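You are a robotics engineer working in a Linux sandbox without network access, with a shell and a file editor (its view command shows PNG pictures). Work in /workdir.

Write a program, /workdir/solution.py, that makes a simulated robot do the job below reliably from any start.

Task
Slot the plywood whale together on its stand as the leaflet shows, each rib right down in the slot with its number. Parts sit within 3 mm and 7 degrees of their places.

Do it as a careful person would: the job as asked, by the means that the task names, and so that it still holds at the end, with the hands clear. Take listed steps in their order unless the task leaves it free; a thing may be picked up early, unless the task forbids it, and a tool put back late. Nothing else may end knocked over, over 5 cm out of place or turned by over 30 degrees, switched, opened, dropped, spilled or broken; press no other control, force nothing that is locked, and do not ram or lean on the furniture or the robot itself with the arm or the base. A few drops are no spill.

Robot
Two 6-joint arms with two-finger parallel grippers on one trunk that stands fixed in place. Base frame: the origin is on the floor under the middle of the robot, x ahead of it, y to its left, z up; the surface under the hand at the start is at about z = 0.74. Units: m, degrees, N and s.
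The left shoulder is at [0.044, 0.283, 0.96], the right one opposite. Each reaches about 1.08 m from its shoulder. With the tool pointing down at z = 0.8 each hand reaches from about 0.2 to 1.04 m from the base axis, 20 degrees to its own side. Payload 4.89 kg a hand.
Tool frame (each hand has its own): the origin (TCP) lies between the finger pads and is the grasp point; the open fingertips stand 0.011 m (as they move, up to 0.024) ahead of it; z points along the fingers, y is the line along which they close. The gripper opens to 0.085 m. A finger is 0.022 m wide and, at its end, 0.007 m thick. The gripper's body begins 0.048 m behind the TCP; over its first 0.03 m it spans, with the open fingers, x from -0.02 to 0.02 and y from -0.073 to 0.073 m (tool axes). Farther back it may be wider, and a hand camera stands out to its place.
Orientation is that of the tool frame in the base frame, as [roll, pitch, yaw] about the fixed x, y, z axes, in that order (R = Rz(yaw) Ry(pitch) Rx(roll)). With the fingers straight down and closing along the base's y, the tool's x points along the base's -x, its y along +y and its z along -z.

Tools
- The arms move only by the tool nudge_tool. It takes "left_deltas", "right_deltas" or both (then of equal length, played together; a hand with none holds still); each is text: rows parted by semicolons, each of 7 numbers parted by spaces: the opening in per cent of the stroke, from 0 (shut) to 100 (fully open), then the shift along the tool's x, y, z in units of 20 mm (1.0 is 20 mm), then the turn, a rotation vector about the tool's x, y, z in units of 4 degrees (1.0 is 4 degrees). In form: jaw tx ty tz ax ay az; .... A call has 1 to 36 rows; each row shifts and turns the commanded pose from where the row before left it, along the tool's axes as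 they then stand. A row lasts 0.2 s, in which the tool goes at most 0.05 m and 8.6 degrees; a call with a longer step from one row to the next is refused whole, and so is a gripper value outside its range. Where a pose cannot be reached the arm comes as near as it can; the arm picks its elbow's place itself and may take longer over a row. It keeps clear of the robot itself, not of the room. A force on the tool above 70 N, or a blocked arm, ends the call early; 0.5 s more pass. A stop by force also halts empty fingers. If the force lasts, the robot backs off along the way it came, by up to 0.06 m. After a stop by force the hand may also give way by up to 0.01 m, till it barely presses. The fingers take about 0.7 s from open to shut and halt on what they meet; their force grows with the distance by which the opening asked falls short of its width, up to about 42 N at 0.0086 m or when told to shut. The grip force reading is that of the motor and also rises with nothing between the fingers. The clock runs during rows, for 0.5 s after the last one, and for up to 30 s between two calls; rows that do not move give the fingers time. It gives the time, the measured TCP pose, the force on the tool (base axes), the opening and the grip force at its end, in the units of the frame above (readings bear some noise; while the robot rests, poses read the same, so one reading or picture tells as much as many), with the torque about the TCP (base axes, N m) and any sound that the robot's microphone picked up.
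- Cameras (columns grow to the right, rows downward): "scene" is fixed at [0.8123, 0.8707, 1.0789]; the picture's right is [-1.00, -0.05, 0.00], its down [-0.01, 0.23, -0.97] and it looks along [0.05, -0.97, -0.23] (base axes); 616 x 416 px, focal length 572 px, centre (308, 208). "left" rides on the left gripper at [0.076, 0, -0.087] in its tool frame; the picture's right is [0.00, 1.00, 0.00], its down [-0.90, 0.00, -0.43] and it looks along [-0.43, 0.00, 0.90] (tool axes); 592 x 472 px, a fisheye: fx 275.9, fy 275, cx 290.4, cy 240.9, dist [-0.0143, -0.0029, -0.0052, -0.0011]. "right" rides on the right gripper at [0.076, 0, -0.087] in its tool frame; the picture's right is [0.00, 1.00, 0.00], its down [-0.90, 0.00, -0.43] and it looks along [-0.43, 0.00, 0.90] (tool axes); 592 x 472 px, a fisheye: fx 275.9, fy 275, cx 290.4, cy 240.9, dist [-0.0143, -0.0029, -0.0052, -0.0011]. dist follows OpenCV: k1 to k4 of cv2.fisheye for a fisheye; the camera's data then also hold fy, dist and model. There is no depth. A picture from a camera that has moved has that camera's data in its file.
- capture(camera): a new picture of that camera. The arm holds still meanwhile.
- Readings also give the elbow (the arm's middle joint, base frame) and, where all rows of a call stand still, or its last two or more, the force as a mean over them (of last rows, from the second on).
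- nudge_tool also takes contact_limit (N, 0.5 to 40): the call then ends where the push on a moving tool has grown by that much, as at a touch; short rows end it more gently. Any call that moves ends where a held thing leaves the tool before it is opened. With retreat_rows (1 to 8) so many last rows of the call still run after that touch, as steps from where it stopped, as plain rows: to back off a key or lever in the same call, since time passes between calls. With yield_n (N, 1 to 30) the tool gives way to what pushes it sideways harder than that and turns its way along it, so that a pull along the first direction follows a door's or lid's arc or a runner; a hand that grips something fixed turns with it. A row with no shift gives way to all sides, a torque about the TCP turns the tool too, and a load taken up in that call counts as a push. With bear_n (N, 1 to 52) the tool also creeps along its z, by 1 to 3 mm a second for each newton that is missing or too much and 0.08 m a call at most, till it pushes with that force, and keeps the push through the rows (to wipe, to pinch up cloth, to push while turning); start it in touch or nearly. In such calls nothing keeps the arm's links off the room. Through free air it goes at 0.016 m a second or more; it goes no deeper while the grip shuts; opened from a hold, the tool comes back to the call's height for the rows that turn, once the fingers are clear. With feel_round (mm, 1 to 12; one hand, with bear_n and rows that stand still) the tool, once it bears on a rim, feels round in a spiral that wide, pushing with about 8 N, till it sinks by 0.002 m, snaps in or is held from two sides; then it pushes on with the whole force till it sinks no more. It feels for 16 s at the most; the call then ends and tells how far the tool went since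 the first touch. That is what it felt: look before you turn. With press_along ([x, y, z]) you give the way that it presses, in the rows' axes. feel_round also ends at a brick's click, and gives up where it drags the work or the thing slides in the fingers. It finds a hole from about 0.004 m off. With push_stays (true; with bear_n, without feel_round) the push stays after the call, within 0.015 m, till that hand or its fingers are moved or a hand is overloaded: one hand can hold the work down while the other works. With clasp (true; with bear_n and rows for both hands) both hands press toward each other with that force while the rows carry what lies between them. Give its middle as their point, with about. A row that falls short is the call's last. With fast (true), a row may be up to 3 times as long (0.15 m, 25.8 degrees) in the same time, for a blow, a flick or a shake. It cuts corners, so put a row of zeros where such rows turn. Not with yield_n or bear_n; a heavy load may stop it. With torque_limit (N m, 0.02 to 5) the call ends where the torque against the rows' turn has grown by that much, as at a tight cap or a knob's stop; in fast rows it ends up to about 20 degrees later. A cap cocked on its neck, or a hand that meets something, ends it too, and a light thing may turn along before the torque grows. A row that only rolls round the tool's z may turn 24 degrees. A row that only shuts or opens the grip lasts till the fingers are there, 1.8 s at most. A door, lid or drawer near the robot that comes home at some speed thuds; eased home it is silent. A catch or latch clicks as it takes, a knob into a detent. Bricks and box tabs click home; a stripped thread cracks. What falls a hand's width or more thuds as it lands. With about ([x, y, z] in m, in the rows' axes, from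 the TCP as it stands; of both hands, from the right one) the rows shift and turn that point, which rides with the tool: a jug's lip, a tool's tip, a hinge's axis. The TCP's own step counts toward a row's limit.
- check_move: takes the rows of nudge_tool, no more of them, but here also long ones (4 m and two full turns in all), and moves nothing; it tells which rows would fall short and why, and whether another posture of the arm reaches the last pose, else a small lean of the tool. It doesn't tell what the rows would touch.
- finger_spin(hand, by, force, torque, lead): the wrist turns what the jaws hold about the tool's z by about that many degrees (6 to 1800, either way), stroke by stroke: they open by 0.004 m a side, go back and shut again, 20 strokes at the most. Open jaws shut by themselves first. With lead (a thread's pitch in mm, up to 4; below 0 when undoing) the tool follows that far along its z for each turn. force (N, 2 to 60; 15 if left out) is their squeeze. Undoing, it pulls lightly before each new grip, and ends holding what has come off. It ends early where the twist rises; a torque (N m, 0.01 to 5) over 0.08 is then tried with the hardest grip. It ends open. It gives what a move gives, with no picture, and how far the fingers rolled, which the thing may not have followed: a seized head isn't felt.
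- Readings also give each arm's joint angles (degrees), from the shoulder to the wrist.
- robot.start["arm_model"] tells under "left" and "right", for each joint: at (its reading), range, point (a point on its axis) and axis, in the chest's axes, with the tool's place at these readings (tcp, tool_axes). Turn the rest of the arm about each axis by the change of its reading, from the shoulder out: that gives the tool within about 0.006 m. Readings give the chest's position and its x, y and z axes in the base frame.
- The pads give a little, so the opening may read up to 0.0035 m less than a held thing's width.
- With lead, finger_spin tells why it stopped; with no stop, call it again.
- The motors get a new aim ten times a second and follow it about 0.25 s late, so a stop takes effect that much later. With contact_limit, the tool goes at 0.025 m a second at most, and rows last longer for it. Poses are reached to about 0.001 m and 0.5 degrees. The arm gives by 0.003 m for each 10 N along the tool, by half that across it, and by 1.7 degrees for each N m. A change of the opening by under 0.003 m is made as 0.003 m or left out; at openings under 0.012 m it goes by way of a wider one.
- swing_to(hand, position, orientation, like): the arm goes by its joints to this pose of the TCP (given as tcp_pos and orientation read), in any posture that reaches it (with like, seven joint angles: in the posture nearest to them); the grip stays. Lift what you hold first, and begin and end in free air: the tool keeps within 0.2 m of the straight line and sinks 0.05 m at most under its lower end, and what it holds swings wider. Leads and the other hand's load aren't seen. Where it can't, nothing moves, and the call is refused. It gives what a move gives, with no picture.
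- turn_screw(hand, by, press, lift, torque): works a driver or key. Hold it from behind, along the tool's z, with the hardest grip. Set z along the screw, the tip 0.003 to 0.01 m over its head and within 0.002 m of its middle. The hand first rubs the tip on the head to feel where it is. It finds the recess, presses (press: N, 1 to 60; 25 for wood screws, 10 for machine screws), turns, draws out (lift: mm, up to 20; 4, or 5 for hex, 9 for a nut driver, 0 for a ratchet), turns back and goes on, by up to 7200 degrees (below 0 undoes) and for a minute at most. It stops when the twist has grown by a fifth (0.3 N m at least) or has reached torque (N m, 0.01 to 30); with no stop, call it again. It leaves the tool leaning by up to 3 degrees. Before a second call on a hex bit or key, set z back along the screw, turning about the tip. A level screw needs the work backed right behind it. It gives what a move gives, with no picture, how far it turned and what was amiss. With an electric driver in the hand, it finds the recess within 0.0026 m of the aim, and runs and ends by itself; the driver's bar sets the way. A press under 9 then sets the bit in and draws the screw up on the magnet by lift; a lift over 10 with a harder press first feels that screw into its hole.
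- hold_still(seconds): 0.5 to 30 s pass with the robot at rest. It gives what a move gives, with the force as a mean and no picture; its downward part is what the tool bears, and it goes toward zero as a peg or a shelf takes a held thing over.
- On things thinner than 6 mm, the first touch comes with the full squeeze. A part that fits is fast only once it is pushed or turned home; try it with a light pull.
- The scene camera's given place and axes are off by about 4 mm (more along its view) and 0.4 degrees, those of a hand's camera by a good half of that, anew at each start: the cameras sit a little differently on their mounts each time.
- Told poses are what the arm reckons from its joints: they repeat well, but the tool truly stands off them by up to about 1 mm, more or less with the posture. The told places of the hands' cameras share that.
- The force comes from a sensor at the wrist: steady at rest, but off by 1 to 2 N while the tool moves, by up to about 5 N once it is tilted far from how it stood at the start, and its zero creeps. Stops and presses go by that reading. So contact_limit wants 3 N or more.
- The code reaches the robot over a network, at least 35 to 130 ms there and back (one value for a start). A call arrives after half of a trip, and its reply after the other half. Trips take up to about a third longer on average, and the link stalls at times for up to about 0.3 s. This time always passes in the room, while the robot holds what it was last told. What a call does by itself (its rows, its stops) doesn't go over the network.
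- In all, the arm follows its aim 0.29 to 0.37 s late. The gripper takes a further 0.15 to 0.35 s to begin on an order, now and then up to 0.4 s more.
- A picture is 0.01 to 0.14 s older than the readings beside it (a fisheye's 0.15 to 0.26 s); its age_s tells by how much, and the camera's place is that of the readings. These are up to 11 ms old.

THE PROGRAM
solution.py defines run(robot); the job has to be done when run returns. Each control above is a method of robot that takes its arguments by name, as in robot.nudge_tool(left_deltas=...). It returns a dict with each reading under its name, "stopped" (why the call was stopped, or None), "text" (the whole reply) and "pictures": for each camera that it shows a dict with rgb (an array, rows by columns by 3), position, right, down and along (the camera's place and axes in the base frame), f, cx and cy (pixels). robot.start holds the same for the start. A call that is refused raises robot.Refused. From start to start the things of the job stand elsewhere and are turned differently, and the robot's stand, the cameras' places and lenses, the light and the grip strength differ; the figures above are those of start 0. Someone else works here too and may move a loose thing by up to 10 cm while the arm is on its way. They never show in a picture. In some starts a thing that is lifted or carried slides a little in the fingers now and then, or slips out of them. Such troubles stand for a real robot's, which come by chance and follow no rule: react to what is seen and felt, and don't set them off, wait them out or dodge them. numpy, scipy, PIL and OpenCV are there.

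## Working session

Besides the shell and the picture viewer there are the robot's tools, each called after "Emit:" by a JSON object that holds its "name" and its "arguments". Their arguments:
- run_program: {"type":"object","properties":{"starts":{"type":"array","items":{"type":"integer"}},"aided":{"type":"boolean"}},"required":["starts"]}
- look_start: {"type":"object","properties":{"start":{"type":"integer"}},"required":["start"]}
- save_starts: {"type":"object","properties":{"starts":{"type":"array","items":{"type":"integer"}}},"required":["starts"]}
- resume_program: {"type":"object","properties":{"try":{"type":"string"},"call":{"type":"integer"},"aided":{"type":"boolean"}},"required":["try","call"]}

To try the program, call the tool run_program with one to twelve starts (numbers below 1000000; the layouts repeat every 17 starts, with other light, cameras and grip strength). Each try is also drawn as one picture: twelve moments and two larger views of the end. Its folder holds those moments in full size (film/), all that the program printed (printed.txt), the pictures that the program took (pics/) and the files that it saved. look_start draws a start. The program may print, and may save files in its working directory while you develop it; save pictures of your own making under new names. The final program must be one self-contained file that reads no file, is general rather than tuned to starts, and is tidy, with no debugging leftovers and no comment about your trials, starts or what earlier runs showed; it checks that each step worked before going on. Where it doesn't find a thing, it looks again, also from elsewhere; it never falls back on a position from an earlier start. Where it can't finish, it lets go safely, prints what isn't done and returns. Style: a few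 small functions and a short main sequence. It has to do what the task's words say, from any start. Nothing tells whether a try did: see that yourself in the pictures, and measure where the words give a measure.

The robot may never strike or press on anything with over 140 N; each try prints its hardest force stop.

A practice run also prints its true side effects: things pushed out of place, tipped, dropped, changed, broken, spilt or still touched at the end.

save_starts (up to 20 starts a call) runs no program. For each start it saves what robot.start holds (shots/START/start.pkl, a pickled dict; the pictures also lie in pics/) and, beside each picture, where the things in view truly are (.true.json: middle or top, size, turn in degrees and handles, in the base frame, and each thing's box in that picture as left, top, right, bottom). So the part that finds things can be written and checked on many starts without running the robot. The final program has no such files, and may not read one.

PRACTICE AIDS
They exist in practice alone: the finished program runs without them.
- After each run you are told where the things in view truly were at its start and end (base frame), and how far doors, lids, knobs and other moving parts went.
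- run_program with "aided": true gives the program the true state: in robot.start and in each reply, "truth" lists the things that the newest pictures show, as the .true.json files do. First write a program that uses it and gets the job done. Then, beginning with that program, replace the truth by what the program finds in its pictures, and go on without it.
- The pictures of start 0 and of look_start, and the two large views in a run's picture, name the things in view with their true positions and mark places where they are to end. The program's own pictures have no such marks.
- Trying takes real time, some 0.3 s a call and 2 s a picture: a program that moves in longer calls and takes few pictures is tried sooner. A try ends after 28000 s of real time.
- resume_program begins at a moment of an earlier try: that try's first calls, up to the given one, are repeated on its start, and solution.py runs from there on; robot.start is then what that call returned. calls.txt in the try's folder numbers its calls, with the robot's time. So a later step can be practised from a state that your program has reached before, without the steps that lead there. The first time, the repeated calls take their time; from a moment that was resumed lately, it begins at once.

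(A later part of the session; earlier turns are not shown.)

```bash
cd /workdir; cat src/g_*.py
```

```text
# ---------------------------------------------------------------- picking

SEEN = 0.45
FINGERTIPS = np.array([[0, 0, 20 * MM]])
SLIDE = np.array([10, 0, 10, 0, 12, 0])


def steer(arm, goal, points=FINGERTIPS, tolerance=0.8):
    """Bring the tool to a pose, correcting till these points of the tool frame are there within tolerance mm."""
    for _ in range(5):
        there, here = apply(goal, points), apply(arm.pose, points)
        twist = Rotation.from_matrix(goal[:3, :3] @ arm.pose[:3, :3].T).as_rotvec(degrees=True)
        if norm((there - here)[:, :2], axis=1).max() < tolerance * MM and near(arm.pose, goal, 1.5, 0.7):
            return
        twist *= abs(twist) > (0.35, 0.35, 0.15 if len(points) > 1 else 0.35)
        step = shift(*(there - here).mean(0) / MM) @ about(here.mean(0), turn(*twist))
        if arm.move(step @ arm.aim, stride=8, rest=1):
            raise Trouble(f"the {arm.name} hand was held up")


def confirm(bench, views, things, spans=WIDE, slip=None):
    """Measure things anew. The first may have slipped by about so much; if one has gone, nothing changes."""
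    before = {thing: thing.local for thing in bench.scene}
    bench.track(views, things, spans)
    for wider in (1, 2.5) if slip is not None else ():
        if find_slipped(bench, views, things[0], slip * wider):
            bench.track(views, things, FINE)
        if match(views, things[0], bench.scene) > GOOD:
            break
    for thing in things:
        if match(views, thing, bench.scene) < SEEN:
            for other, local in before.items():
                other.local = local
            raise Missing(f"the {thing.name} is not where it was")


def look_over(bench, part):
    """Measure a part from its face before it is taken. Gives the pictures."""
    if part.base in bench.arms:
        giver = part.base
        views = [bench.view_of(giver.other, part.middle, 35 * giver.sign, 35, 250), giver.look()]
        confirm(bench, views, [part], slip=SLIDE)
        return views
    arm = bench.left if part.pose[1, 3] > 0 else bench.right
    bench.park(arm.other)
    facing = heading(part.pose[:3, 2] * np.sign(part.pose[0, 2])) if abs(part.pose[2, 2]) < 0.7 else 0
    views = [bench.view_of(arm, part.middle, facing, 50, 150 + 900 * part.plate.radius)]
    confirm(bench, views, [part])
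    return views


def grasp(arm, pose, width):
    """Go in along the fingers and close them. Tells if they hold something of this width."""
    start = arm.aim
    arm.move(pose @ inv(arm.pose) @ start, stride=8, contact_limit=8)
    if near(arm.pose, pose, 4, 2):
        steer(arm, pose)
        opening = arm.jaw
        arm.set_jaw(0)
        arm.holds = abs(arm.width - width) < 3.5 + width / 10
        if arm.holds:
            return True
        arm.set_jaw(opening)
    arm.move(start, stride=8)
    return False


def release(arm, part, base, play):
    """Leave the part on a new base, open the fingers a little and draw them back."""
    part.put(base, inv(base.pose) @ part.pose, play)
    arm.holds = False
    arm.set_jaw(min(arm.width + 8, STROKE))
    back = next((mm for mm in (55, 45, 35) if arm.spare_reach(arm.aim @ shift(z=-mm)) > 3), 25)
    arm.move(arm.aim @ shift(z=-back), stride=10)
    arm.jaw = STROKE


def pick(bench, part):
    """Take the part from where it stands or lies, or out of the other hand."""
    views, handed = look_over(bench, part), part.base in bench.arms
    if not (grip := choose_grip(bench, part) or choose_grip(bench, part, final=False)):
        part.tried.clear()
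        raise Trouble("there is no grip within reach")
    arm, hold, take, width = grip
    part.tried.append(part.pose @ take)
    if not handed:
        bench.park(arm.other)
    arm.jaw = min(width + WIDER, STROKE)
    backs = [take @ shift(z=-mm) for mm in range(20, 120, 4)]
    before = next((back for back in backs if gap(hand_shapes(back, 0), [(part.plate, np.eye(4))]) > 15), backs[-1])
    bench.travel(arm, part.pose @ before)
    close = arm.look()
    confirm(bench, [*views, close], [part], FINE)
    if len(seen_edges(close, part, bench.scene)[0]) > 40 and match([close], part, bench.scene) < SEEN / 1.5:
        raise Missing("it has been moved")
    steer(arm, part.pose @ before)
    if not grasp(arm, part.pose @ take, width):
        raise Trouble("the fingers did not get hold of it")
    if handed:
        release(arm.other, part, arm, IN_HAND)
    part.home, part.tried = part.home or copy.copy(part), []
    part.put(arm, inv(hold), IN_HAND if abs(arm.width - width) < 3 else ASTRAY)
    lift = LIFT if bench.room(arm, shift(z=LIFT) @ arm.pose) > -1 else 4
    if arm.move(shift(z=lift) @ arm.aim, stride=6):
        raise Trouble("it did not come up")
    bench.park(arm.other)


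# ---------------------------------------------------------------- changing the grip

def lower(arm, part, seat, height):
    """Lower the part by feel to this height over a pose. Tells if it got there."""
    while (start := height_over(seat, part)) > height + 0.8:
        arm.move(shift(z=height - start - 0.5) @ arm.aim, stride=2, contact_limit=5)
        if height_over(seat, part) > start - 0.7:
            return False
    return True


def height_over(seat, part):
    return (part.pose[2, 3] - seat[2, 3]) / MM


def rack_places(bench, part):
    """Places on a rack: lying flat and as nearly as may be the way round that the part is to sit, or as it is held."""
    racks = sorted((rack for rack in bench.racks if rack.known), key=lambda rack: norm(rack.middle - part.middle))
    yaw = heading(part.seat.pose[:3, 1]) - 90 if part.seat.known else 0
    flat = turn(z=yaw) @ (FLIP if part.pose[2, 2] < 0 else np.eye(4))
    spots = np.array([(x, 14, z) for x in (0, -45, 45) for z in (0, -50, 50)]) * MM
    for pose, spot, twist, rack in itertools.product((flat, part.pose), spots, (0, 20, -20, 45, -45, 90, -90), racks):
        points = apply(turn(z=twist) @ pose, part.plate.points)
        step = apply(rack.pose, spot) - [*points[:, :2].mean(0), points[:, 2].min()]
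        yield Thing("place", None, rack, inv(rack.pose) @ shift(*step / MM) @ turn(z=twist) @ pose)


def put_down(bench, part, places):
    """Set the part down by feel at the first of the places that the hand can get to."""
    arm, others = part.base, [thing.shape for thing in bench.scene if thing is not part]
    for place in places:
        over = shift(z=LIFT) @ place.pose @ inv(part.local)
        if (arm.spare_reach(shift(z=20) @ over) > 10 and clear_at(arm, over, arm.width + 8, others, 15)
                and bench.route(arm, shift(z=20) @ over)):
            bench.travel(arm, shift(z=20) @ over)
            steer(arm, over)
            lower(arm, part, place.pose, 0)
            release(arm, part, place.base, ASTRAY)
            part.put(place.base, place.local, place.play if place is part.home else ASTRAY)
            return
    raise Trouble("there is no place to put it down")


def hold_out(bench, part):
    """Turn the part so that the other hand can take it from above with a firm grip. Tells if there is such a way."""
    arm, now = part.base, part.base.pose
    turns = [turn(z=-yaw * arm.sign) @ turn(y=lean) @ SIDEWAYS for yaw in (60, 35, 85, 10) for lean in (30, 0, -30)]
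    if part is bench.fluke:
        turns = [turn(x=lean * arm.sign) @ turn(z=yaw) for lean in (20, 0) for yaw in range(0, 360, 20)]
    for turned, face, height in itertools.product(turns, (np.eye(4), FLIP), (930, 980)):
        goal = shift(700, 120 * arm.sign, height) @ turned @ face @ shift(*-part.plate.centre / MM) @ inv(part.local)
        if goal[2, 2] < 0.05 and goal[1, 2] * arm.sign < 0.1 and arm.spare_reach(goal) > 10 and bench.route(arm, goal):
            arm.local = goal
            grip, arm.local = choose_grip(bench, part), now
            if grip:
                bench.travel(arm, goal)
                return True
    return False


def regrip(bench, part):
    """Take the part anew: out of this hand with the other one, or else from a rack."""
    if part.play is not IN_HAND:
        look_over(bench, part)
    bench.park(part.base.other)
    if (part is bench.fluke and part.base.width > 10) or not hold_out(bench, part):
        put_down(bench, part, rack_places(bench, part))
    pick(bench, part)


def seating_pose(bench, part):
    """The tool's pose with the part, as it is now held, in its seat."""
    poses = [end @ inv(part.local) for end in ends(bench, part)]
    return min(poses, key=lambda pose: (part.base.spare_reach(pose) < 0, norm(swing_and_yaw(pose))))


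def is_held_right(bench, part):
    """If the grip is one in which the part can be pushed well into its seat."""
    arm, pose, entry = part.base, seating_pose(bench, part), entry_height(bench, part)
    firm = np.trace(abs(part.local[:3, :3])) > 2.97 if part is bench.fluke else abs(part.local[1, 2]) > 0.95
    others = [thing.shape for thing in bench.scene if thing is not part]
    return (firm and part.play is IN_HAND and arm.spare_reach(shift(z=entry + 5) @ pose) > 0
            and clear_at(arm, shift(z=entry * 0.4) @ pose, arm.width + 7, others, 0))


# ---------------------------------------------------------------- slotting in

SWEEPS = [(1, 0), (-1, 0), (1, 1), (-1, -1), (-1, 1.6), (1, -1.6)]


def seat_of(bench, part):
    """The part's seat, the way round that the part now is."""
    return min(ends(bench, part), key=lambda end: norm(offset(end, part.pose)[3:]))


def joints(bench, part):
    """The points of the part that meet its supports first."""
    if part is bench.spine:
        return np.array([[-POST_AT * MM, 0, 0], [POST_AT * MM, 0, 0]])
    return np.array([[0, 0 if part is bench.fluke else part.plate.low[1], 0]])


def joint_heights(bench, part):
    points = joints(bench, part)
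    return (apply(part.pose, points) - apply(seat_of(bench, part), points))[:, 2] / MM


def safe_push(bench, part):
    """The force in N that the part may be pressed with: pressing beyond the posts would tip the whale."""
    overhang = abs((inv(bench.stand.pose) @ part.seat.pose)[0, 3]) / MM - POST_AT
    return 250 / max(overhang, 10)


def watch(bench, arm, part):
    """A picture of the part's face and its seat."""
    own = -45 * arm.sign
    facing = (heading(part.seat.pose[:3, 1 if part is bench.fluke else 2]) - own + 90) % 180 - 90 + own
    point = part.seat.pose[:3, 3] + [0, 0, 0.03]
    return bench.view_of(arm, point, facing + np.clip(own - facing, -20, 20), 30, 200 + 600 * part.plate.radius)


def bear_down(arm, force, aside=(0, 0, 0), rest=5, **options):
    """Press straight down with this force, while moving aside by so many mm."""
    down = (-arm.pose[2, :3]).tolist()
    arm.move(shift(*aside) @ arm.aim, stride=0.5, rest=rest, bear_n=force, press_along=down, **options)
    arm.aim = arm.pose


def press(arm, depth, most):
    """Push down in short steps till the tool stops sinking about depth mm lower, then ease off."""
    slack, weight = arm.aim[2, 3] - arm.pose[2, 3], arm.force[2]
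    bottom, last = arm.pose[2, 3] - depth * MM, np.inf
    while arm.force[2] - weight < most:
        height = (arm.pose[2, 3] - bottom) / MM
        if height < -1 or height < 1.2 and last - height < 0.25:
            break
        last = height
        if arm.move(shift(z=-2.5) @ arm.aim, stride=2.5, rest=2):
            break
    arm.move(shift(z=(arm.pose[2, 3] + slack - arm.aim[2, 3]) / MM) @ arm.aim, stride=5)


@contextlib.contextmanager
def fingers_over(bench, arm, part, joint):
    """Hold the fingertips just over the top of the part at one of its joints; they straddle the fluke's tenon."""
    rim, middle = apply(part.pose, part.plate.points), apply(part.pose, joint)
    top = shift(*middle[:2] / MM, rim[norm((rim - middle)[:, :2], axis=1) < 9 * MM, 2].max() / MM + 6)
    arm.jaw = 24 if part is bench.fluke else 0
    for tilt, yaw in itertools.product((0, 20, -20, 40, -40), (90, 0, 180)):
        tips = top @ turn(z=heading(bench.stand.pose[:3, 0]) + yaw) @ turn(y=tilt) @ DOWN
        pose = tips @ shift(11 * np.sign(tilt), 0, -tip_ahead(arm.jaw))
        over = shift(z=45) @ pose
        if arm.spare_reach(shift(z=60) @ pose) > 5 and bench.room(arm, pose) > 1 and bench.route(arm, over):
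            break
    else:
        raise Trouble(f"the {arm.name} hand cannot get at the {part.name}")
    bench.travel(arm, over)
    arm.move(pose, stride=10, rest=1)
    try:
        yield
    finally:
        arm.move(shift(z=60) @ arm.aim, stride=10, rest=1)
        arm.aim, arm.jaw = arm.pose, STROKE


@contextlib.contextmanager
def steadied(bench, arm, part, force):
    """Bear on the whale's other end with this arm, if pressing on the part with such a force could tip it."""
    if safe_push(bench, part) >= force:
        yield
        return
    with fingers_over(bench, arm, bench.ribs[8 if part is bench.spout else 2], np.zeros(3)):
        bear_down(arm, 20, push_stays=True)
        yield


def sweep(arm, part, seat, entry):
    """Draw the fluke across its tenon under a light push till it drops on, trying either way and a little turned."""
    for way, twist in SWEEPS:
        across = seat[:3, 0] * way
        start = shift(*3 * across) @ shift(z=entry + 3) @ seat @ turn(z=twist)
        steer(arm, start @ inv(part.local), apply(part.local, np.zeros((1, 3))), 0.45)
        bear_down(arm, 4, rest=8)
        top = height_over(seat, part)
        if top < entry - 3:
            part.play = ASTRAY
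            arm.move(shift(z=entry + 20 - top) @ arm.aim, stride=4, rest=1)
            raise Trouble("it gives way in the fingers")
        for _ in range(8):
            bear_down(arm, 4, -1.5 * across, rest=1)
            if height_over(seat, part) < top - 2:
                bear_down(arm, 4, seat[:3, 0] * -offset(seat, part.pose)[0], rest=4)
                bear_down(arm, 10, rest=8)
                break
        if height_over(seat, part) < entry - 8:
            return
        arm.move(shift(z=entry + 5 - height_over(seat, part)) @ arm.aim, stride=3, rest=1)


def insert(bench, arm, part, force):
    """Slot the part in from just over its seat, or else lift it clear again. Tells if it was pressed down too.

    The hand does not press where it lacks the room, nor from beyond a post, which would lever the spine up.
    """
    seat, entry = seat_of(bench, part), entry_height(bench, part)
    others = [thing.shape for thing in bench.scene if thing is not part]
    short = next((mm for mm in range(entry // 2)
                  if clear_at(arm, shift(z=mm) @ seat @ inv(part.local), arm.width + 7, others, 1)), entry // 2)
    presses = not short and abs(inv(part.local)[0, 3]) < POST_AT * MM
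    if part is bench.fluke:
        sweep(arm, part, seat, entry)
    else:
        steer(arm, shift(z=entry + 2) @ seat @ inv(part.local), apply(part.local, joints(bench, part)), 0.45)
        if not lower(arm, part, seat, entry - 7) and part in bench.posts:
            bear_down(arm, 6, feel_round=3)
    if height_over(seat, part) < entry - 6:
        lower(arm, part, seat, max(short + 1, 4))
        if presses:
            press(arm, height_over(seat, part), force)
    if height_over(seat, part) > entry - 9:
        arm.move(shift(z=entry + 8 - height_over(seat, part)) @ arm.aim, stride=4, rest=1)
        raise Trouble("it did not go in")
    return presses


def push_down(bench, arm, part, force):
    """Press on the top of the part. Tells if the fingers went as low as they do on a seated one."""
    seat, heights, left = seat_of(bench, part), joint_heights(bench, part), 0
    for k in np.argsort(-heights):
        with fingers_over(bench, arm, part, joints(bench, part)[k]):
            bottom = arm.pose[2, 3] / MM - 6 - heights[k]
            press(arm, 6 + heights[k], force)
            left = max(left, abs(arm.pose[2, 3] / MM - bottom))
    part.local = inv(part.seat.pose) @ (seat if left < 1.5 else shift(z=left - heights.max()) @ part.pose)
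    return left < 1.5


def carry(bench, arm, part):
    """Bring the part over its seat, with room under it if the arm reaches that high."""
    seated, entry = seating_pose(bench, part), entry_height(bench, part)
    hovers = [shift(z=entry + mm) @ seated for mm in (46, 38, 30, 22, 15, 8)]
    hover = next((hover for hover in hovers if arm.spare_reach(hover) > 5), hovers[-1])
    if bench.room(arm, arm.pose) < MARGIN and norm((hover - arm.pose)[:2, 3]) < 15 * MM:
        steer(arm, hover, tolerance=3)
    else:
        bench.travel(arm, hover)


def place(bench, part):
    """Put the part in its seat. Gives pictures of it there."""
    arm, things = part.base, [part, *bench.supports(part)]
    carry(bench, arm, part)
    confirm(bench, [watch(bench, arm.other, part), arm.look()], things, slip=SLIDE)
    if not is_held_right(bench, part):
        raise Trouble("it has slid in the fingers")
    steer(arm, shift(z=entry_height(bench, part) + 5) @ seating_pose(bench, part), tolerance=3)
    confirm(bench, [arm.other.look(), arm.look()], things, FINE, SLIDE)
    force = 15 if part is bench.fluke else safe_push(bench, part)
    with steadied(bench, arm.other, part, force):
        pressed = insert(bench, arm, part, force)
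        release(arm, part, part.seat, IN_SEAT)
        if not pressed:
            push_down(bench, arm, part, force)
    return [watch(bench, arm.other, part) if part is bench.fluke else arm.other.look(), arm.look()]


def is_seated(bench, part):
    return (part.known and part.base is part.seat and joint_heights(bench, part).max() < 2
            and near(part.pose, shift(z=-1) @ seat_of(bench, part), 3, 5))


def is_down(bench, views, part):
    """If the pictures show the part right down in its seat."""
    confirm(bench, views, [part, *bench.supports(part)], FINE, np.r_[8 * part.seat.pose[2, :3], 1, 1, 1])
    return is_seated(bench, part) and match(views, part, bench.scene) > SURE


def push_home(bench, part):
    """Push firmly on a part that stands too high. Tells if it went right down; if not, it counts as astray."""
    arm, force = bench.left if part.pose[1, 3] > 0 else bench.right, max(safe_push(bench, part), 18)
    bench.park(arm.other)
    with steadied(bench, arm.other, part, force):
        part.play = IN_SEAT if push_down(bench, arm, part, force) else ASTRAY
    return part.play is IN_SEAT


# ---------------------------------------------------------------- the job

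def pair_posts(bench):
    """Give each post the socket on its own side."""
    left, right = bench.posts
    if left.known and left.pose[1, 3] < 0:
        left.seat, right.seat = right.seat, left.seat


def is_located(part):
    return part.known and part.seat.known


def advance(bench, part):
    """Take the next step with the part. Tells if it is right down in its seat."""
    if not is_located(part):
        raise Missing("it or its seat is nowhere to be seen")
    if part.base is None and near(part.pose, seat_of(bench, part), 6, 6):
        part.put(part.seat, inv(part.seat.pose) @ part.pose, IN_SEAT)
    if part.base is part.seat:
        views = [watch(bench, arm, part) for arm in bench.arms]
    elif part.base not in bench.arms:
        return pick(bench, part)
    elif not is_held_right(bench, part):
        return regrip(bench, part)
    else:
        views = place(bench, part)
    return is_down(bench, views, part) or (pick if part.play is ASTRAY else push_home)(bench, part)


def recover(bench, part, trouble):
    """Feel if the hand still holds the part, and look round if something has gone from its place."""
    print(f"{part.name}: {trouble}")
    if (arm := part.base) in bench.arms:
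        arm.move(rest=1)
        if isinstance(trouble, Dropped) or arm.width < 3:
            release(arm, part, bench.stand, ASTRAY)
            part.forget()
            part.base = None
        bench.park(arm.other)
    if isinstance(trouble, Missing) or not part.known:
        survey(bench)


def fit_in(bench, part):
    """Get one part right down in its seat, from wherever it is, and see that it is."""
    for _ in range(18):
        lost = not is_located(part)
        try:
            if advance(bench, part):
                return
        except Trouble as trouble:
            with contextlib.suppress(Trouble):
                recover(bench, part, trouble)
        if lost and not is_located(part):
            break
    raise Trouble(f"the {part.name} could not be fitted")


def inspect(bench):
    """The parts that pictures of the whole whale do not show right down in their seats."""
    views = look_round(bench, bench.spine.middle, [(0, 0.05, -50, 35, 330), (0, 0.05, 10, 45, 300)])
    bench.track(views, bench.parts, FINE)
    return [part for part in bench.parts if not is_seated(bench, part) or match(views, part, bench.scene) < SEEN]


def withdraw(bench, arm):
    """Put down what the hand still holds, and take the hand clear."""
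    if part := bench.load(arm):
        homes = [part.home] if part.home.base and part.home.known else []
        put_down(bench, part, [*homes, *rack_places(bench, part)])
    bench.park(arm)


def run(robot):
    bench = Bench(robot)
    doubtful = bench.parts
    try:
        survey(bench)
        pair_posts(bench)
        for _ in range(3):
            for part in doubtful:
                fit_in(bench, part)
            if not (doubtful := inspect(bench)):
                break
    except (Trouble, robot.Refused) as trouble:
        print("Stopped:", trouble)
    for arm in bench.arms:
        with contextlib.suppress(Trouble, robot.Refused):
            withdraw(bench, arm)
    undone = [part.name for part in bench.parts if not is_seated(bench, part)]
    print("Not done: " + ", ".join(undone) if undone else "The whale is slotted together.")
```

```bash
cd /workdir; cat src/c_*.py src/d_*.py
```

```text
# ---------------------------------------------------------------- the arms

DOWN = turn(y=180)
MOUNT = shift(75.7, 0, -87.3) @ turn(y=-25.5) @ turn(z=90)
SIDEWAYS = turn(z=90) @ turn(x=90)
STROKE = 85.3
PALM, CAMERA = Plate(box(-58, 40, -260, -80), 80, spacing=6), Plate(box(40, 98, -125, -78), 50, spacing=6)


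def tip_ahead(width):
    """How far the fingertips stand ahead of the TCP at this opening."""
    return 24 - 13 * (width / STROKE) ** 2.5


@functools.lru_cache(16)
def hand_plates(width):
    """The gripper at this opening, as (plate, pose in the tool frame)."""
    half, tip = width / 2, tip_ahead(width)
    finger = [(half + x, tip + z) for x, z in ((0, 0), (7, 0), (7, -6), (13, -6), (13, -38), (0, -38))]
    links = [(0, -45), (0.45 * half, -45), (half, tip - 38), (half + 14, tip - 36), (half + 31, tip - 44),
             (64 + half / 5, -62), (64 + half / 5, -92)]
    return [(Plate(finger, 22), SIDEWAYS), (Plate([(-x, z) for x, z in finger], 22), SIDEWAYS),
            (Plate(mirrored(links), 38, spacing=4), SIDEWAYS), (PALM, turn(x=90)), (CAMERA, turn(x=90))]


def hand_shapes(pose, width):
    return [(plate, pose @ local) for plate, local in hand_plates(round(width))]


@functools.lru_cache(None)
def rod_plate(length):
    return Plate([48 * turn(z=angle)[:2, 0] for angle in range(0, 360, 30)], length, spacing=15)


def rod(start, direction, length):
    """A link of the arm, so many mm long."""
    pose, across = np.eye(4), unit(np.cross(direction, [0.3, 0.4, 0.5]))
    pose[:3] = np.c_[across, np.cross(direction, across), direction, start + direction * length * MM / 2]
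    return rod_plate(length), pose


def swing_and_yaw(pose):
    """The tool's lean from straight down as a rotation vector, and its yaw."""
    axis = np.cross([0, 0, -1], pose[:3, 2])
    swing = unit(axis) * np.degrees(np.arctan2(norm(axis), -pose[2, 2]))
    return np.r_[swing[:2], heading((turn(*-swing) @ pose @ DOWN)[:3, 0])]


def between(start, goal, stride=30.0):
    """Poses from start to goal, at most stride mm apart; the yaw never passes through the back."""
    a, b = (np.r_[pose[:3, 3] / MM, swing_and_yaw(pose)] for pose in (start, goal))
    count = int(np.ceil(max(norm((b - a)[:3]) / stride, norm((b - a)[3:]) / min(stride / 4, 7), 1e-6)))
    return [shift(*c[:3]) @ turn(*c[3:5]) @ turn(z=c[5]) @ DOWN for c in np.linspace(a, b, count + 1)[1:]]


class Arm(Thing):
    """One arm. Its pose is the measured TCP, and aim is the commanded one."""

    def __init__(self, robot, side):
        super().__init__(side)
        self.robot, self.sign = robot, 1 if side == "left" else -1
        self.shoulder = np.array(robot.start["chest position"]) + [0.06, 0.42 * self.sign, 0]
        self.berth = shift(480, 430 * self.sign, 1040) @ DOWN
        self.camera = Thing("camera", None, self, MOUNT)
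        self.read(robot.start)
        self.aim, self.jaw, self.holds, self.other = self.pose, STROKE, False, None

    def read(self, reply):
        self.local = shift(*np.divide(reply[self.name + "_tcp_pos"], MM))
        self.local[:3, :3] = Rotation.from_euler("xyz", reply[self.name + "_orientation"], degrees=True).as_matrix()
        self.force, self.width = np.array(reply[self.name + "_wrist_force"]), reply[self.name + "_width"] / MM

    def wrist(self, poses):
        """For tool poses: the way from the shoulder to the wrist, and the axes of the wrist's first two joints."""
        wrist = poses[..., :3, 3] - 0.242 * poses[..., :3, 2] - self.shoulder
        aside = np.arcsin(0.134 / np.maximum(norm(wrist[..., :2], axis=-1), 0.2))
        azimuth = np.arctan2(wrist[..., 1], wrist[..., 0]) + self.sign * aside
        normal = np.stack([-np.sin(azimuth), np.cos(azimuth), 0 * azimuth], -1)
        return wrist, normal, unit(np.cross(poses[..., :3, 2], normal))

    def shapes(self, pose, width):
        """The hand, the wrist's housings and the forearm, with the tool at this pose."""
        wrist, normal, link = self.wrist(pose)
        end = wrist - 0.1 * link + 0.127 * self.sign * normal
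        bend = np.arccos(min((norm(end) ** 2 + 0.392 ** 2 - 0.425 ** 2) / (2 * 0.392 * norm(end)), 1))
        forearm = apply(turn(*normal * np.degrees(bend)), -unit(end))
        return [*hand_shapes(pose, width), rod(self.shoulder + wrist, -link, 165),
                rod(self.shoulder + end + 0.06 * self.sign * normal, -self.sign * normal, 190),
                rod(self.shoulder + end, forearm, 390)]

    def spare_reach(self, poses):
        """How many mm the arm could stretch beyond each pose; below zero if it cannot take the pose."""
        across, ahead = poses[..., :3, 1], poses[..., :3, 2]
        wrist, normal, link = self.wrist(poses)
        stretch = norm(np.cross(wrist - 0.1 * link, normal), axis=-1)
        awkward = ((across * np.cross(link, ahead)).sum(-1) < -0.94) | (abs((ahead * normal).sum(-1)) > 0.96)
        return np.where(awkward | (stretch < 0.25), -1000, (0.817 - stretch) / MM)

    def move(self, *goals, stride=30.0, rest=0, **options):
        """Go straight through the goals. Tells why the arm stopped early, if it did."""
        rows = []
        for goal in goals:
            if rows and near(self.aim, goal, 0.01, 0.01):
                continue
            rows += [np.zeros(6)] * (2 if rows else 0)
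            for pose in between(self.aim, goal, stride):
                rows.append(offset(self.aim, pose) / [20, 20, 20, 4, 4, 4])
                self.aim = pose
        rows += [np.zeros(6)] * rest
        for first in range(0, len(rows), 36):
            text = "; ".join(" ".join(f"{value:.5f}" for value in (100 * self.jaw / STROKE, *row))
                             for row in rows[first:first + 36])
            reply = self.robot.nudge_tool(**{self.name + "_deltas": text}, **options)
            self.read(reply)
            if reply["stopped"] or not near(self.aim, self.pose, 8 + norm(self.force), 8):
                self.aim = self.pose
                if self.holds and "left the tool" in (reply["stopped"] or ""):
                    raise Dropped("it has slipped out of the fingers")
                return reply["stopped"] or "fell short"
        return None

    def set_jaw(self, width):
        self.jaw = width
        self.move(rest=1)

    def look(self):
        picture = self.robot.capture(camera=self.name)["pictures"][self.name]
        axes, tool = np.array([picture["right"], picture["down"], picture["along"]]).T, self.pose.copy()
        tool[:3, :3] = Rotation.from_matrix(axes @ MOUNT[:3, :3].T).as_matrix()
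        hands = [shape for arm in (self, self.other) for shape in hand_shapes(arm.pose, arm.width)]
        return View(picture, tool, self.camera, hands)

    def looking_at(self, point, azimuth, elevation, distance):
        """The tool pose from which the camera sees the point well clear of the fingers."""
        line = shift(*np.divide(point, MM)) @ turn(z=azimuth) @ turn(y=elevation)
        return line @ shift(x=-distance) @ turn(y=75) @ turn(z=90) @ inv(MOUNT)


# ---------------------------------------------------------------- the bench: what is where, and the ways between

MARGIN, SLID = 20, shift(z=-13)


class Bench:
    """The two arms and all the things. A thing whose pose is not known is left out of the scene."""

    def __init__(self, robot):
        self.arms = self.left, self.right = Arm(robot, "left"), Arm(robot, "right")
        self.left.other, self.right.other = self.right, self.left
        self.slack = OF_MOUNT
        sockets = [box(x - 3.2, x + 3.2, -12.25, 12.25) for x in (-POST_AT, POST_AT)]
        self.stand = Thing("stand", Plate(stand_outline(), 24, sockets, True, 3), colour="walnut", rest=shift(z=12))
        self.racks = [Thing("rack", Plate(grooved(95, GROOVES), 200, [], True, 4), colour="grey",
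                            rest=shift(z=6) @ turn(x=90)) for _ in range(2)]
        self.holder = Thing("holder", Plate(grooved(19, [0]), 160, [], True, 4), colour="grey",
                            rest=shift(z=6) @ turn(x=90))
        self.cradle = Thing("cradle", Plate(CRADLE, 38, [], True, 3), colour="grey", rest=turn(x=90))
        self.posts = [Thing(f"post {k}", Plate(POST, creases=True)) for k in (1, 2)]
        self.ribs = [Thing(f"rib {k}", Plate(rib_outline(*size))) for k, size in enumerate(RIB_SIZES, 1)]
        self.spine, self.spout = Thing("spine", Plate(SPINE)), Thing("spout", Plate(SPOUT), colour="blue")
        self.fluke = Thing("fluke", Plate(FLUKE, 6, [box(-3.15, 3.15, -9.15, 9.15)], True))
        self.spine.put(self.holder, turn(y=-90) @ shift(61, 26.2) @ turn(z=-3.5), IN_HOLDER)
        self.fluke.put(self.cradle, turn(x=-90) @ shift(0, -9.5, 17), IN_CRADLE)
        self.parts = [*self.posts, self.spine, *self.ribs, self.spout, self.fluke]
        for post, x in zip(self.posts, (-POST_AT, POST_AT)):
            post.seat = Thing("seat", None, self.stand, shift(x, 0, 13) @ SIDEWAYS)
        self.spine.seat = Thing("seat", None, self.stand, shift(0, 0, 12 + NOTCH_HEIGHT) @ turn(x=90))
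        for part, (x, end, _, _) in zip([self.spout, *self.ribs], SLOTS):
            part.seat = Thing("seat", None, self.spine, shift(x, end) @ turn(y=90))
        self.fluke.seat = Thing("seat", None, self.spine, shift(*TENON_AT) @ shift(y=3) @ inv(SIDEWAYS))

    @property
    def scene(self):
        things = [self.stand, *self.racks, self.holder, self.cradle, *self.parts]
        return [thing for thing in things if thing.known]

    def supports(self, part):
        """What the part is slotted into."""
        return [self.stand] if part in self.posts else self.posts if part is self.spine else [self.spine]

    def load(self, arm):
        return next((part for part in self.parts if part.base is arm), None)

    def room(self, arm, pose):
        """The least distance in mm from the arm at this pose, and from what it holds, to anything else."""
        moving = arm.shapes(pose, arm.width if self.load(arm) else arm.jaw)
        moving += [(part.plate, pose @ part.local) for part in self.scene if part.base is arm]
        fixed = [thing.shape for thing in self.scene if thing.base is not arm]
        return clearance(moving, fixed + hand_shapes(arm.other.pose, arm.other.width))

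    def is_free(self, arm, corners, need):
        poses = [pose for a, b in zip(corners, corners[1:]) for pose in between(a, b, 12)]
        reached = arm.spare_reach(np.array(poses)).min() > 0
        return reached and all(self.room(arm, pose) > need for first in (4, 1, 3, 0, 2) for pose in poses[first::5])

    def ways_out(self, arm, pose, height):
        """Free ways from a pose up to a height, with a step aside first if something hangs over it."""
        need = min(self.room(arm, pose) - 2, MARGIN)
        inward = unit((arm.shoulder - pose[:3, 3])[:2])
        asides = [np.zeros(3), -50 * pose[:3, 2], *(turn(z=angle)[:3, 0] * 50 for angle in range(0, 360, 45))]
        for aside, back in itertools.product(asides, (0, 60, 140)):
            first = shift(*aside) @ pose
            top = shift(*inward * back, max(height - first[2, 3], 0) / MM) @ first
            if self.room(arm, top) > MARGIN and self.is_free(arm, [pose, first, top], need):
                yield [first, top]

    def route(self, arm, goal):
        """Corners of a way to the goal that the arm can follow without touching anything, or None."""
        if arm.spare_reach(goal) < 0:
            return None
        if self.is_free(arm, [arm.aim, goal], MARGIN):
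            return [goal]
        for rise in (0, 0.04, 0.08, 0.14):
            height = max(arm.aim[2, 3], goal[2, 3]) + rise
            ends = [itertools.islice(self.ways_out(arm, pose, height), 2) for pose in (arm.aim, goal)]
            for out, down in itertools.product(*ends):
                if self.is_free(arm, [out[1], down[1]], MARGIN):
                    return [*out, *down[::-1], goal]
        return None

    def low_route(self, arm, goal):
        """The same for a laden hand: the way on which a part that fell would be least likely to leave the table.

        It leads low along the bench to a spot beside the goal, with room under the part for it to slide.
        """
        start, part, need = arm.aim, self.load(arm), min(self.room(arm, arm.aim) - 2, MARGIN)
        edge = min(apply(thing.pose, thing.plate.points)[:, 0].min() for thing in self.scene) - 0.03

        def is_roomy(*corners):
            return (arm.spare_reach(np.array(corners)).min() > 5
                    and self.is_free(arm, [SLID @ corner for corner in corners], MARGIN))

        def risk(way):
            spots = apply_each(np.array([start, *way]) @ part.local, part.plate.centre[None])[:, 0]
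            x, _, z = np.linspace(spots[:-1], spots[1:], 8).T
            return (((z - TABLE) / np.maximum(x - edge, 0.02)) ** 2).mean(1) @ norm(np.diff(spots, axis=0), axis=1)

        tops = [shift(x * mm, y * mm, mm) @ start for mm in (0, 25, 50, 80, 120, 160)
                for x, y in ((0, 0), (0.5, 0), (-0.5, 0), (0, 0.5), (0, -0.5))[:1 if mm < 50 else 5]]
        tops = [top for top in tops if is_roomy(top, top) and self.is_free(arm, [start, top], need)]
        besides = [shift(*turn(z=angle)[:2, 0] * mm) @ goal for angle in range(0, 360, 30) for mm in (80, 130)]
        besides = [beside for beside in [goal, *besides] if is_roomy(beside, goal)]
        ways = [[top, *low, beside, goal] for top, beside in itertools.product(tops, besides)
                for low in ([], [shift(z=(top - beside)[2, 3] / MM) @ beside])]
        return next((way for way in sorted(ways, key=risk) if is_roomy(*way[:-1])), None)

    def travel(self, arm, goal):
        way = self.load(arm) and self.low_route(arm, goal) or self.route(arm, goal)
        stopped = arm.move(*way, rest=1) if way else "no free way"
        if stopped:
            raise Trouble(f"the {arm.name} arm did not get there: {stopped}")

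    def park(self, arm):
        """Take the arm out of the way; the other one first, if that blocks it."""
        if not near(arm.aim, arm.berth, 5, 5):
            if not self.route(arm, arm.berth):
                self.travel(arm.other, arm.other.berth)
            self.travel(arm, arm.berth)

    def view_of(self, arm, point, azimuth, elevation, distance):
        """A picture of the point from about this direction and distance."""
        for further, higher, aside in itertools.product((0, 40, 90), (0, 12, -12), (0, 15, -15, 35, -35)):
            pose = arm.looking_at(point, azimuth + aside, elevation + higher, distance + further)
            if arm.spare_reach(pose) > 10 and self.room(arm, pose) > MARGIN + 5 and self.route(arm, pose):
                self.travel(arm, pose)
                return arm.look()
        raise Trouble(f"the {arm.name} hand has no place to look from")

    def track(self, views, things, spans=WIDE):
        """Bring the things, and what they stand on, up to date with new pictures."""
        loose = [thing for thing in self.scene if any(other.rides_on(thing) for other in things)]
        freedoms = [([thing], thing.play) for thing in loose] + [([view], OF_VIEW) for view in views]
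        fit(views, loose, self.scene, freedoms, spans)

    def calibrate(self, views):
        """Find how the cameras sit on their mounts, from pictures of the same things from several sides."""
        mounts = [([arm.camera, *(view for view in views if view.camera is arm.camera)], OF_MOUNT) for arm in self.arms]
        still = [thing for thing in self.scene if thing.base not in self.arms]
        fit(views, still, still, [([thing], thing.play) for thing in still] + mounts)
        self.slack = OF_VIEW
```

```bash
cd /workdir; cat src/a_*.py; cat res.py; cat t2.py; sed -n 170,215p runs/053_start157/dev.txt | cut -c1-200
```

```text
"""Slot the plywood whale together on its stand.

Every thing is modelled as a flat outline with a thickness. The hand cameras find the things by colour and
then fit these models to the edges in their pictures. One hand carries a part over its place, both cameras
measure part and place together, and the part is lowered by feel. Poses are 4 x 4 matrices in metres;
outlines and small steps are in millimetres and degrees.
"""
import collections
import contextlib
import copy
import functools
import itertools

import cv2
import numpy as np
from numpy.linalg import inv, norm
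from scipy.ndimage import gaussian_filter, gaussian_filter1d, map_coordinates, maximum_filter1d
from scipy.spatial.transform import Rotation

MM = 1e-3
TABLE = 0.74
ON_TABLE, IN_GROOVE = (6, 6, 0.1, 0.01, 0.01, 3), (0.2, 0.3, 3, 0.6, 0.3, 1)
IN_HOLDER, IN_CRADLE = (0.3, 1, 3, 1, 0.3, 1), (2, 0.1, 2, 0.1, 2, 0.1)
IN_HAND, IN_SEAT, ASTRAY = (4, 1, 4, 2, 3, 2), (1, 1, 1, 1, 1, 1), (4, 4, 4, 5, 5, 5)
OF_MOUNT, OF_VIEW = (3, 3, 3, 0.4, 0.4, 0.4), (0.4, 0.4, 0.4, 0.08, 0.08, 0.08)
RANDOM = np.random.default_rng(0)


class Trouble(Exception):
    """A step did not work out."""


class Missing(Trouble):
    """A thing is not where it was thought to be."""


class Dropped(Missing):
    """A part has left the fingers."""


# ---------------------------------------------------------------- poses

def shift(x=0.0, y=0.0, z=0.0):
    """A pose shifted by millimetres."""
    pose = np.eye(4)
    pose[:3, 3] = x * MM, y * MM, z * MM
    return pose


def turn(x=0.0, y=0.0, z=0.0):
    """A pose turned by a rotation vector in degrees."""
    pose = np.eye(4)
    pose[:3, :3] = cv2.Rodrigues(np.radians([x, y, z], dtype=float))[0]
    return pose


def nudged(poses, steps):
    """One or many poses shifted and turned about their own origins, by steps in the outer axes."""
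    poses = poses + np.zeros((*steps.shape[:-1], 4, 4))
    poses[..., :3, :3] = Rotation.from_rotvec(steps[..., 3:], degrees=True).as_matrix() @ poses[..., :3, :3]
    poses[..., :3, 3] += steps[..., :3] * MM
    return poses


def about(point, pose):
    """The same turn about another point."""
    return shift(*point / MM) @ pose @ shift(*-point / MM)


def offset(start, goal):
    """The step from one pose to another, in the axes of the first."""
    pose = inv(start) @ goal
    return np.r_[pose[:3, 3] / MM, Rotation.from_matrix(pose[:3, :3]).as_rotvec(degrees=True)]


def near(pose, other, distance, angle):
    step = offset(pose, other)
    return norm(step[:3]) < distance and norm(step[3:]) < angle


def apply(pose, points):
    return points @ pose[:3, :3].T + pose[:3, 3]


def apply_each(poses, points):
    return points @ poses[:, :3, :3].swapaxes(1, 2) + poses[:, None, :3, 3]


def unit(vectors):
    return vectors / (norm(vectors, axis=-1, keepdims=True) + 1e-12)


def heading(direction):
    return np.degrees(np.arctan2(direction[1], direction[0]))


# ---------------------------------------------------------------- shapes

class Plate:
    """An outline in the x-y plane, with holes, drawn out to both sides along z."""

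    CELL, RIM = 0.25 * MM, 40 * MM

    def __init__(self, outline, thick=6.0, holes=(), creases=False, spacing=2.0):
        loops = [np.array(loop, float) * MM for loop in (outline, *holes)]
        self.half = thick * MM / 2
        self.low, self.high = np.r_[loops[0].min(0), -self.half], np.r_[loops[0].max(0), self.half]
        self.centre, self.radius = (self.low + self.high) / 2, norm(self.high - self.low) / 2
        self.corner = self.low[:2] - self.RIM
        mask = np.zeros(((self.high - self.low + 2 * self.RIM)[1::-1] / self.CELL).astype(int), np.uint8)
        cv2.fillPoly(mask, [np.int32((loop - self.corner) / self.CELL * 16) for loop in loops], 1, shift=4)
        self.field = (cv2.distanceTransform(1 - mask, cv2.DIST_L2, 5)
                      - cv2.distanceTransform(mask, cv2.DIST_L2, 5)) * self.CELL
        self.balance = np.r_[np.argwhere(mask).mean(0)[::-1] * self.CELL + self.corner, 0]
        rows = list(self.edges(loops[0], 1, creases, spacing * MM))
        rows += [row for loop in loops[1:] for row in self.edges(loop, -1, True, MM)]
        self.points, self.along, self.face_a, self.face_b, self.crease = map(np.array, zip(*rows))

    def edges(self, loop, sense, creases, spacing):
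        """Edge points: place, direction, the two faces' normals, and if the edge shows between those faces."""
        z = np.array([0, 0, 1.0])
        loop = np.c_[loop, np.zeros(len(loop))]
        sides = np.roll(loop, -1, 0) - loop
        outward = np.cross(unit(sides), z) * sense * np.sign(np.cross(loop, sides)[:, 2].sum())

        def shares(length):
            count = int(np.ceil(length / spacing))
            return (np.arange(count) + 0.5) / count

        for k, (corner, side) in enumerate(zip(loop, sides)):
            for share, face in itertools.product(shares(norm(side)), (z, -z)):
                yield corner + share * side + face * self.half, unit(side), face, outward[k], creases
            if outward[k - 1] @ side < 0:
                sharp = creases and outward[k - 1] @ outward[k] < 0.5
                for share in shares(2 * self.half):
                    yield corner + z * self.half * (2 * share - 1), z, outward[k - 1], outward[k], sharp

    def showing(self, sight, up, rows=slice(None)):
        """Which edge points stand out along these lines of sight: the silhouette, creases, and an upturned face."""
        a, b = (sight * self.face_a[rows]).sum(-1), (sight * self.face_b[rows]).sum(-1)
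        marked = self.crease[rows] | (up[..., 2:] * self.face_a[rows, 2] > 0.8)
        return (a * b < 0) | (marked & (a > 0) & (b > 0))

    def flat_distance(self, points):
        """How far points lie outside the outline; below zero inside it."""
        cells = ((points[..., :2] - self.corner) / self.CELL + 0.5).astype(int)
        rows, columns = self.field.shape
        return self.field[cells[..., 1].clip(0, rows - 1), cells[..., 0].clip(0, columns - 1)]

    def distance(self, points):
        flat, deep = self.flat_distance(points), abs(points[..., 2]) - self.half
        return np.where((flat > 0) & (deep > 0), np.hypot(flat, deep), np.maximum(flat, deep))

    def hit(self, eye, rays):
        """How far each ray goes till it enters the plate; infinite if it misses."""
        ends = (np.array([self.low, self.high])[:, None] - eye) / (rays + 1e-12)
        enter, leave = np.maximum(ends.min(0).max(1), 30 * MM), ends.max(0).min(1)
        depth = np.full(len(rays), np.inf)
        through = np.flatnonzero(leave > enter)
        if len(through):
            steps = enter[through, None] + (leave - enter)[through, None] * np.linspace(0.001, 0.999, 32)
            inside = self.flat_distance(eye + steps[..., None] * rays[through, None]) < 0
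            depth[through] = np.where(inside, steps, np.inf).min(1)
        return depth


def gap(shapes, others):
    """The least distance in mm, up to 40, between two lists of (plate, pose)."""
    least = Plate.RIM
    for (a, pose_a), (b, pose_b) in itertools.product(shapes, others):
        if norm(apply(pose_a, a.centre) - apply(pose_b, b.centre)) - a.radius - b.radius < least:
            relative = inv(pose_a) @ pose_b
            least = min(least, a.distance(apply(relative, b.points)).min(),
                        b.distance(apply(inv(relative), a.points)).min())
    return least / MM


def clearance(shapes, others):
    """The same, with the table top counted among the others."""
    return min(gap(shapes, others), *((apply(pose, plate.points)[:, 2].min() - TABLE) / MM for plate, pose in shapes))


class Thing:
    """Something that rides on its base, as a rib does on a rack, a hand or the spine.

    Its play tells how far it may be off its local pose, along and about the axes of the base. Its rest is
    how it lies on the table, its seat is where it belongs in the whale, and its home is where it was laid out.
    """

    def __init__(self, name, plate=None, base=None, local=None, colour="ply lit", rest=shift(z=3)):
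        self.name, self.plate, self.base, self.local, self.play = name, plate, base, local, ON_TABLE
        self.colour, self.rest, self.seat, self.home = colour, rest, None, None
        self.last_seen, self.searched, self.tried = None, [], []

    @property
    def known(self):
        return self.local is not None and (self.base is None or self.base.known)

    @property
    def pose(self):
        return self.base.pose @ self.local if self.base else self.local

    @property
    def shape(self):
        return self.plate, self.pose

    @property
    def middle(self):
        return apply(self.pose, self.plate.centre)

    def rides_on(self, other):
        return self is other or bool(self.base and self.base.rides_on(other))

    def put(self, base, local, play):
        self.base, self.local, self.play = base, local, play

    def forget(self):
        if self.known:
            self.last_seen, self.searched = self.middle, []
        self.local = None


# ---------------------------------------------------------------- the kit's outlines

def mirrored(half):
    return [*half, *[(-x, y) for x, y in half[::-1] if x]]


def box(left, right, bottom, top):
    return [(left, bottom), (right, bottom), (right, top), (left, top)]


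def slot(x, end, first, second):
    """A slot for 6 mm ply with a chamfered mouth, whose lips lie at the heights first and second."""
    way = np.sign(first - end)
    neck = way * min(way * first, way * second) - way * 4.8
    return [(x + way * dx, y) for dx, y in
            ((5.1, first), (3.15, neck), (3.15, end), (-3.15, end), (-3.15, neck), (-5.1, second))]


def rib_outline(width, height):
    """The origin is the end of the slot."""
    angles = np.radians(np.arange(-90, 91, 6))
    xs = width / 2 * np.cos(angles).clip(1e-9) ** 0.84
    ys = height * (0.535 * np.sign(angles) * abs(np.sin(angles)) ** 0.84 - 0.035)
    bottom = -height / 2
    return mirrored([(3.15, 0), (3.15, bottom + 4.5), (5.2, bottom), (max(np.interp(bottom, ys, xs), 5.5), bottom),
                     *[(x, y) for x, y in zip(xs[:-1], ys) if y > bottom + 0.3 and x > 6], (0, -bottom)])


def stand_outline():
    angles = np.radians(np.arange(0, 91, 15))
    corner = np.c_[115 + 20 * np.cos(angles), 32 + 20 * np.sin(angles)]
    return np.r_[corner, corner[::-1] * [-1, 1], -corner, corner[::-1] * [1, -1]]


def grooved(half_width, grooves):
    """The section of a rack; the origin is on the floor of the grooves."""
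    cuts = [(x + dx, y) for x in grooves[::-1] for dx, y in ((3.3, 14), (3.3, 0), (-3.3, 0), (-3.3, 14))]
    return [(-half_width, -6), (half_width, -6), (half_width, 14), *cuts, (-half_width, 14)]


RIB_SIZES = [(96, 94), (89, 90), (81.5, 85), (74, 78), (67, 71), (60, 64), (53, 58), (46, 51), (39, 44), (32, 37)]
# The spine's slots from the head on, the spout's first: place, end, and the heights of the two lips.
SLOTS = [(-131.5, 44.0, 64.0, 61.0), (-103.6, 18.0, 63.5, 64.7), (-77.5, 16.4, 59.2, 60.8), (-51.5, 13.6, 54.1, 56.0),
         (-25.5, 10.6, 48.1, 50.4), (0.5, 8.2, 42.1, 44.4), (26.5, 6.9, 37.6, 39.1), (52.5, 7.2, 34.7, 35.6),
         (78.5, 9.8, 34.3, 34.6), (104.5, 14.4, 35.7, 35.3), (130.5, 20.8, 38.9, 37.9)]
POST_AT, NOTCH_HEIGHT, TENON_AT = 91, 58, (186.5, 68.6)
SPINE = [(-168.4, 19.4), (-167.1, 4.8), (-163.1, -7.6), (-154.1, -18.8), (-144.9, -24.6), (-130.4, -27.6),
         *slot(-POST_AT, 0, -27.6, -27.6), (-20.6, -27.5), (19, -25.3), (48.5, -21.3), (68.9, -16.8),
         *slot(POST_AT, 0, -11.9, -9), (117.4, -1.5), (138.2, 7), (156.6, 15.6), (175.6, 27.4), (188.1, 39.2),
         (197.6, 52.6), (201, 66.3), (201, 68.6), (195.5, 68.6), (195.5, 78.8), (193.5, 82.8), (179.5, 82.8),
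         (177.5, 78.8), (177.5, 68.6), (171.5, 68.6), (167.9, 60.1), (162.8, 53.4), (154.5, 47.4), (144.5, 42.5),
         *[point for cut in SLOTS[::-1] for point in slot(*cut)], (-146.1, 56.9), (-155.8, 49.7), (-163.4, 39.6),
         (-166.8, 29)]
POST = mirrored([(12, -15), (12, 0), (23, 0), (23, 5), (16, 21), (14, 66), (12, 70), (5, 70), (3.15, 65), (3.15, 57)])
SPOUT = mirrored([(3.15, 0), (3.15, -8.3), (5.3, -12.9), (11.8, -12.9), (11, 13), (11.4, 19.7), (12.4, 24.1),
                  (14.9, 26.5), (19, 27.6), (21.4, 27.1), (24.3, 24.3), (25.8, 24.2), (27.9, 27.8), (27.9, 33.1),
                  (25, 38.4), (21.1, 41.5), (18.5, 41.7), (12.3, 39.9), (10, 40.1), (7, 47), (0, 53)])
FLUKE = mirrored([(0, -21), (10, -19.8), (20, -15.7), (30, -10), (40, -1), (48, 10), (53, 20), (56, 37), (45, 32),
                  (34, 29), (20, 28), (12, 26.3), (0, 20.5)])
CRADLE = mirrored([(33, 0), (33, 14), (24, 14), (24, 4.5)])
GROOVES = (-75, 0, 75)
import sys; sys.path.insert(0,'/workdir')
import dev,whale as W
from dev import *
def at(robot,run,call):
    dev.logged();r=Proxy(robot);b=W.Bench(r);L=pickle.load(open(sorted(glob.glob('/workdir/runs/%s*'%run))[-1]+'/log.pkl','rb'))
    resume_state(b,run,max(i for i,l in enumerate(L) if l['call']<=call));return b
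def finish(b,parts,look=False):
    try:
        for p in parts: W.fit_in(b,p)
        if look: W.inspect(b)
    except Trouble as e: print('Stopped',e)
    print('clock',b.left.robot.clock,'calls',b.left.robot.n)
from dev import *
import ang
for i in map(int,sys.argv[1:]):
    b=Bench(Fake());from_truth(b,truth_of(i));t=time.time();ang.setup(b);out=[]
    for p in b.parts:
        if os.environ.get('ONLY') and p.name not in os.environ['ONLY'].split(','): p.base,p.local=p.seat,np.eye(4);continue
        out.append(ang.do(b,p))
    print('%2d'%i,' '.join(out),round(time.time()-t),flush=True)
  confirm #475 [120, 121] spout 0.92/0.90 moved 0.0 0.1 -0.3 0.0 -0.0 0.4  
  picked #479 left F 0.7 -0.9 0.5 w 6.1
  confirm #483 [122, 123] spout 0.98/0.84 spine 0.91/0.87 moved -0.5 1.0 -0.7 0.2 -0.2 0.1  
  confirm #486 [124, 125] spout 0.96/0.81 spine 0.87/0.93 moved -0.4 0.0 0.4 0.0 0.3 0.0  
    lower #488 -0.0 25.8 0.0 0.2 0.0 -0.3 -> 0.1 17.1 0.1 F 0.8 -0.7 1.1 True
    lower #489 0.1 17.1 0.1 0.2 0.0 -0.3 -> 0.3 5.3 -0.1 F 0.7 -0.8 1.2 True
    press #499 8.6:2 6.6:2 3.5:2 1.4:1 -1.6:2 -1.5:2 side 1
  placed #502  stand [ 849.1 -110.5  752.4] yaw -106.05
  confirm #502 [126, 127] spout 0.96/0.96 spine 0.91/0.91 moved -0.0 -0.1 -0.4 0.5 -0.0 0.2  SEAT -0.0 -0.1 -0.4 0.5 -0.0 0.2
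fluke #502 t=1155 22:38:05
  confirm #505 [128] fluke 0.88 moved 0.7 0.0 0.6 0.0 -0.1 0.0  
  grip PROVISIONAL right swing [-14. -27. -28.] at [22. 10. 21.] lean 0 spare 3 width 42 closing 138
  confirm #507 [128, 129] fluke 0.88/0.85 moved 0.1 0.0 0.1 0.0 -0.0 0.0  
  GRASP ok #510 want 41.6 got 38.1 off -0.4 0.3 0.1 0.1 0.1 0.2 F -0.9 0.0 -1.1
  picked #511 right F -1.0 -0.8 -1.5 w 38.1
  RECOVER #511 the left hand has no place to look from
  RECOVER #512 the left hand has no place to look from
  RECOVER #513 the left hand has no place to look from
  RECOVER #514 the left hand has no place to look from
  RECOVER #515 the left hand has no place to look from
  RECOVER #516 the left hand has no place to look from
  RECOVER #517 the left hand has no place to look from
  RECOVER #518 the left hand has no place to look from
  RECOVER #519 the left hand has no place to look from
  RECOVER #520 the left hand has no place to look from
  RECOVER #521 the left hand has no place to look from
  RECOVER #522 the left hand has no place to look from
  RECOVER #523 the left hand has no place to look from
  RECOVER #524 the left hand has no place to look from
  RECOVER #525 the left hand has no place to look from
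  RECOVER #526 the left hand has no place to look from
  RECOVER #527 the left hand has no place to look from
  GAVE UP #528 TROUBLE the fluke could not be fitted
    lower #533 0.6 -0.6 23.2 -0.1 0.1 0.3 -> 0.5 -0.4 1.6 F -0.7 -1.4 1.9 False
  PUT_DOWN #535 [ 790.7 -429.3  763.2] yaw 164.00 zrow [-0. -0. 90.]
```

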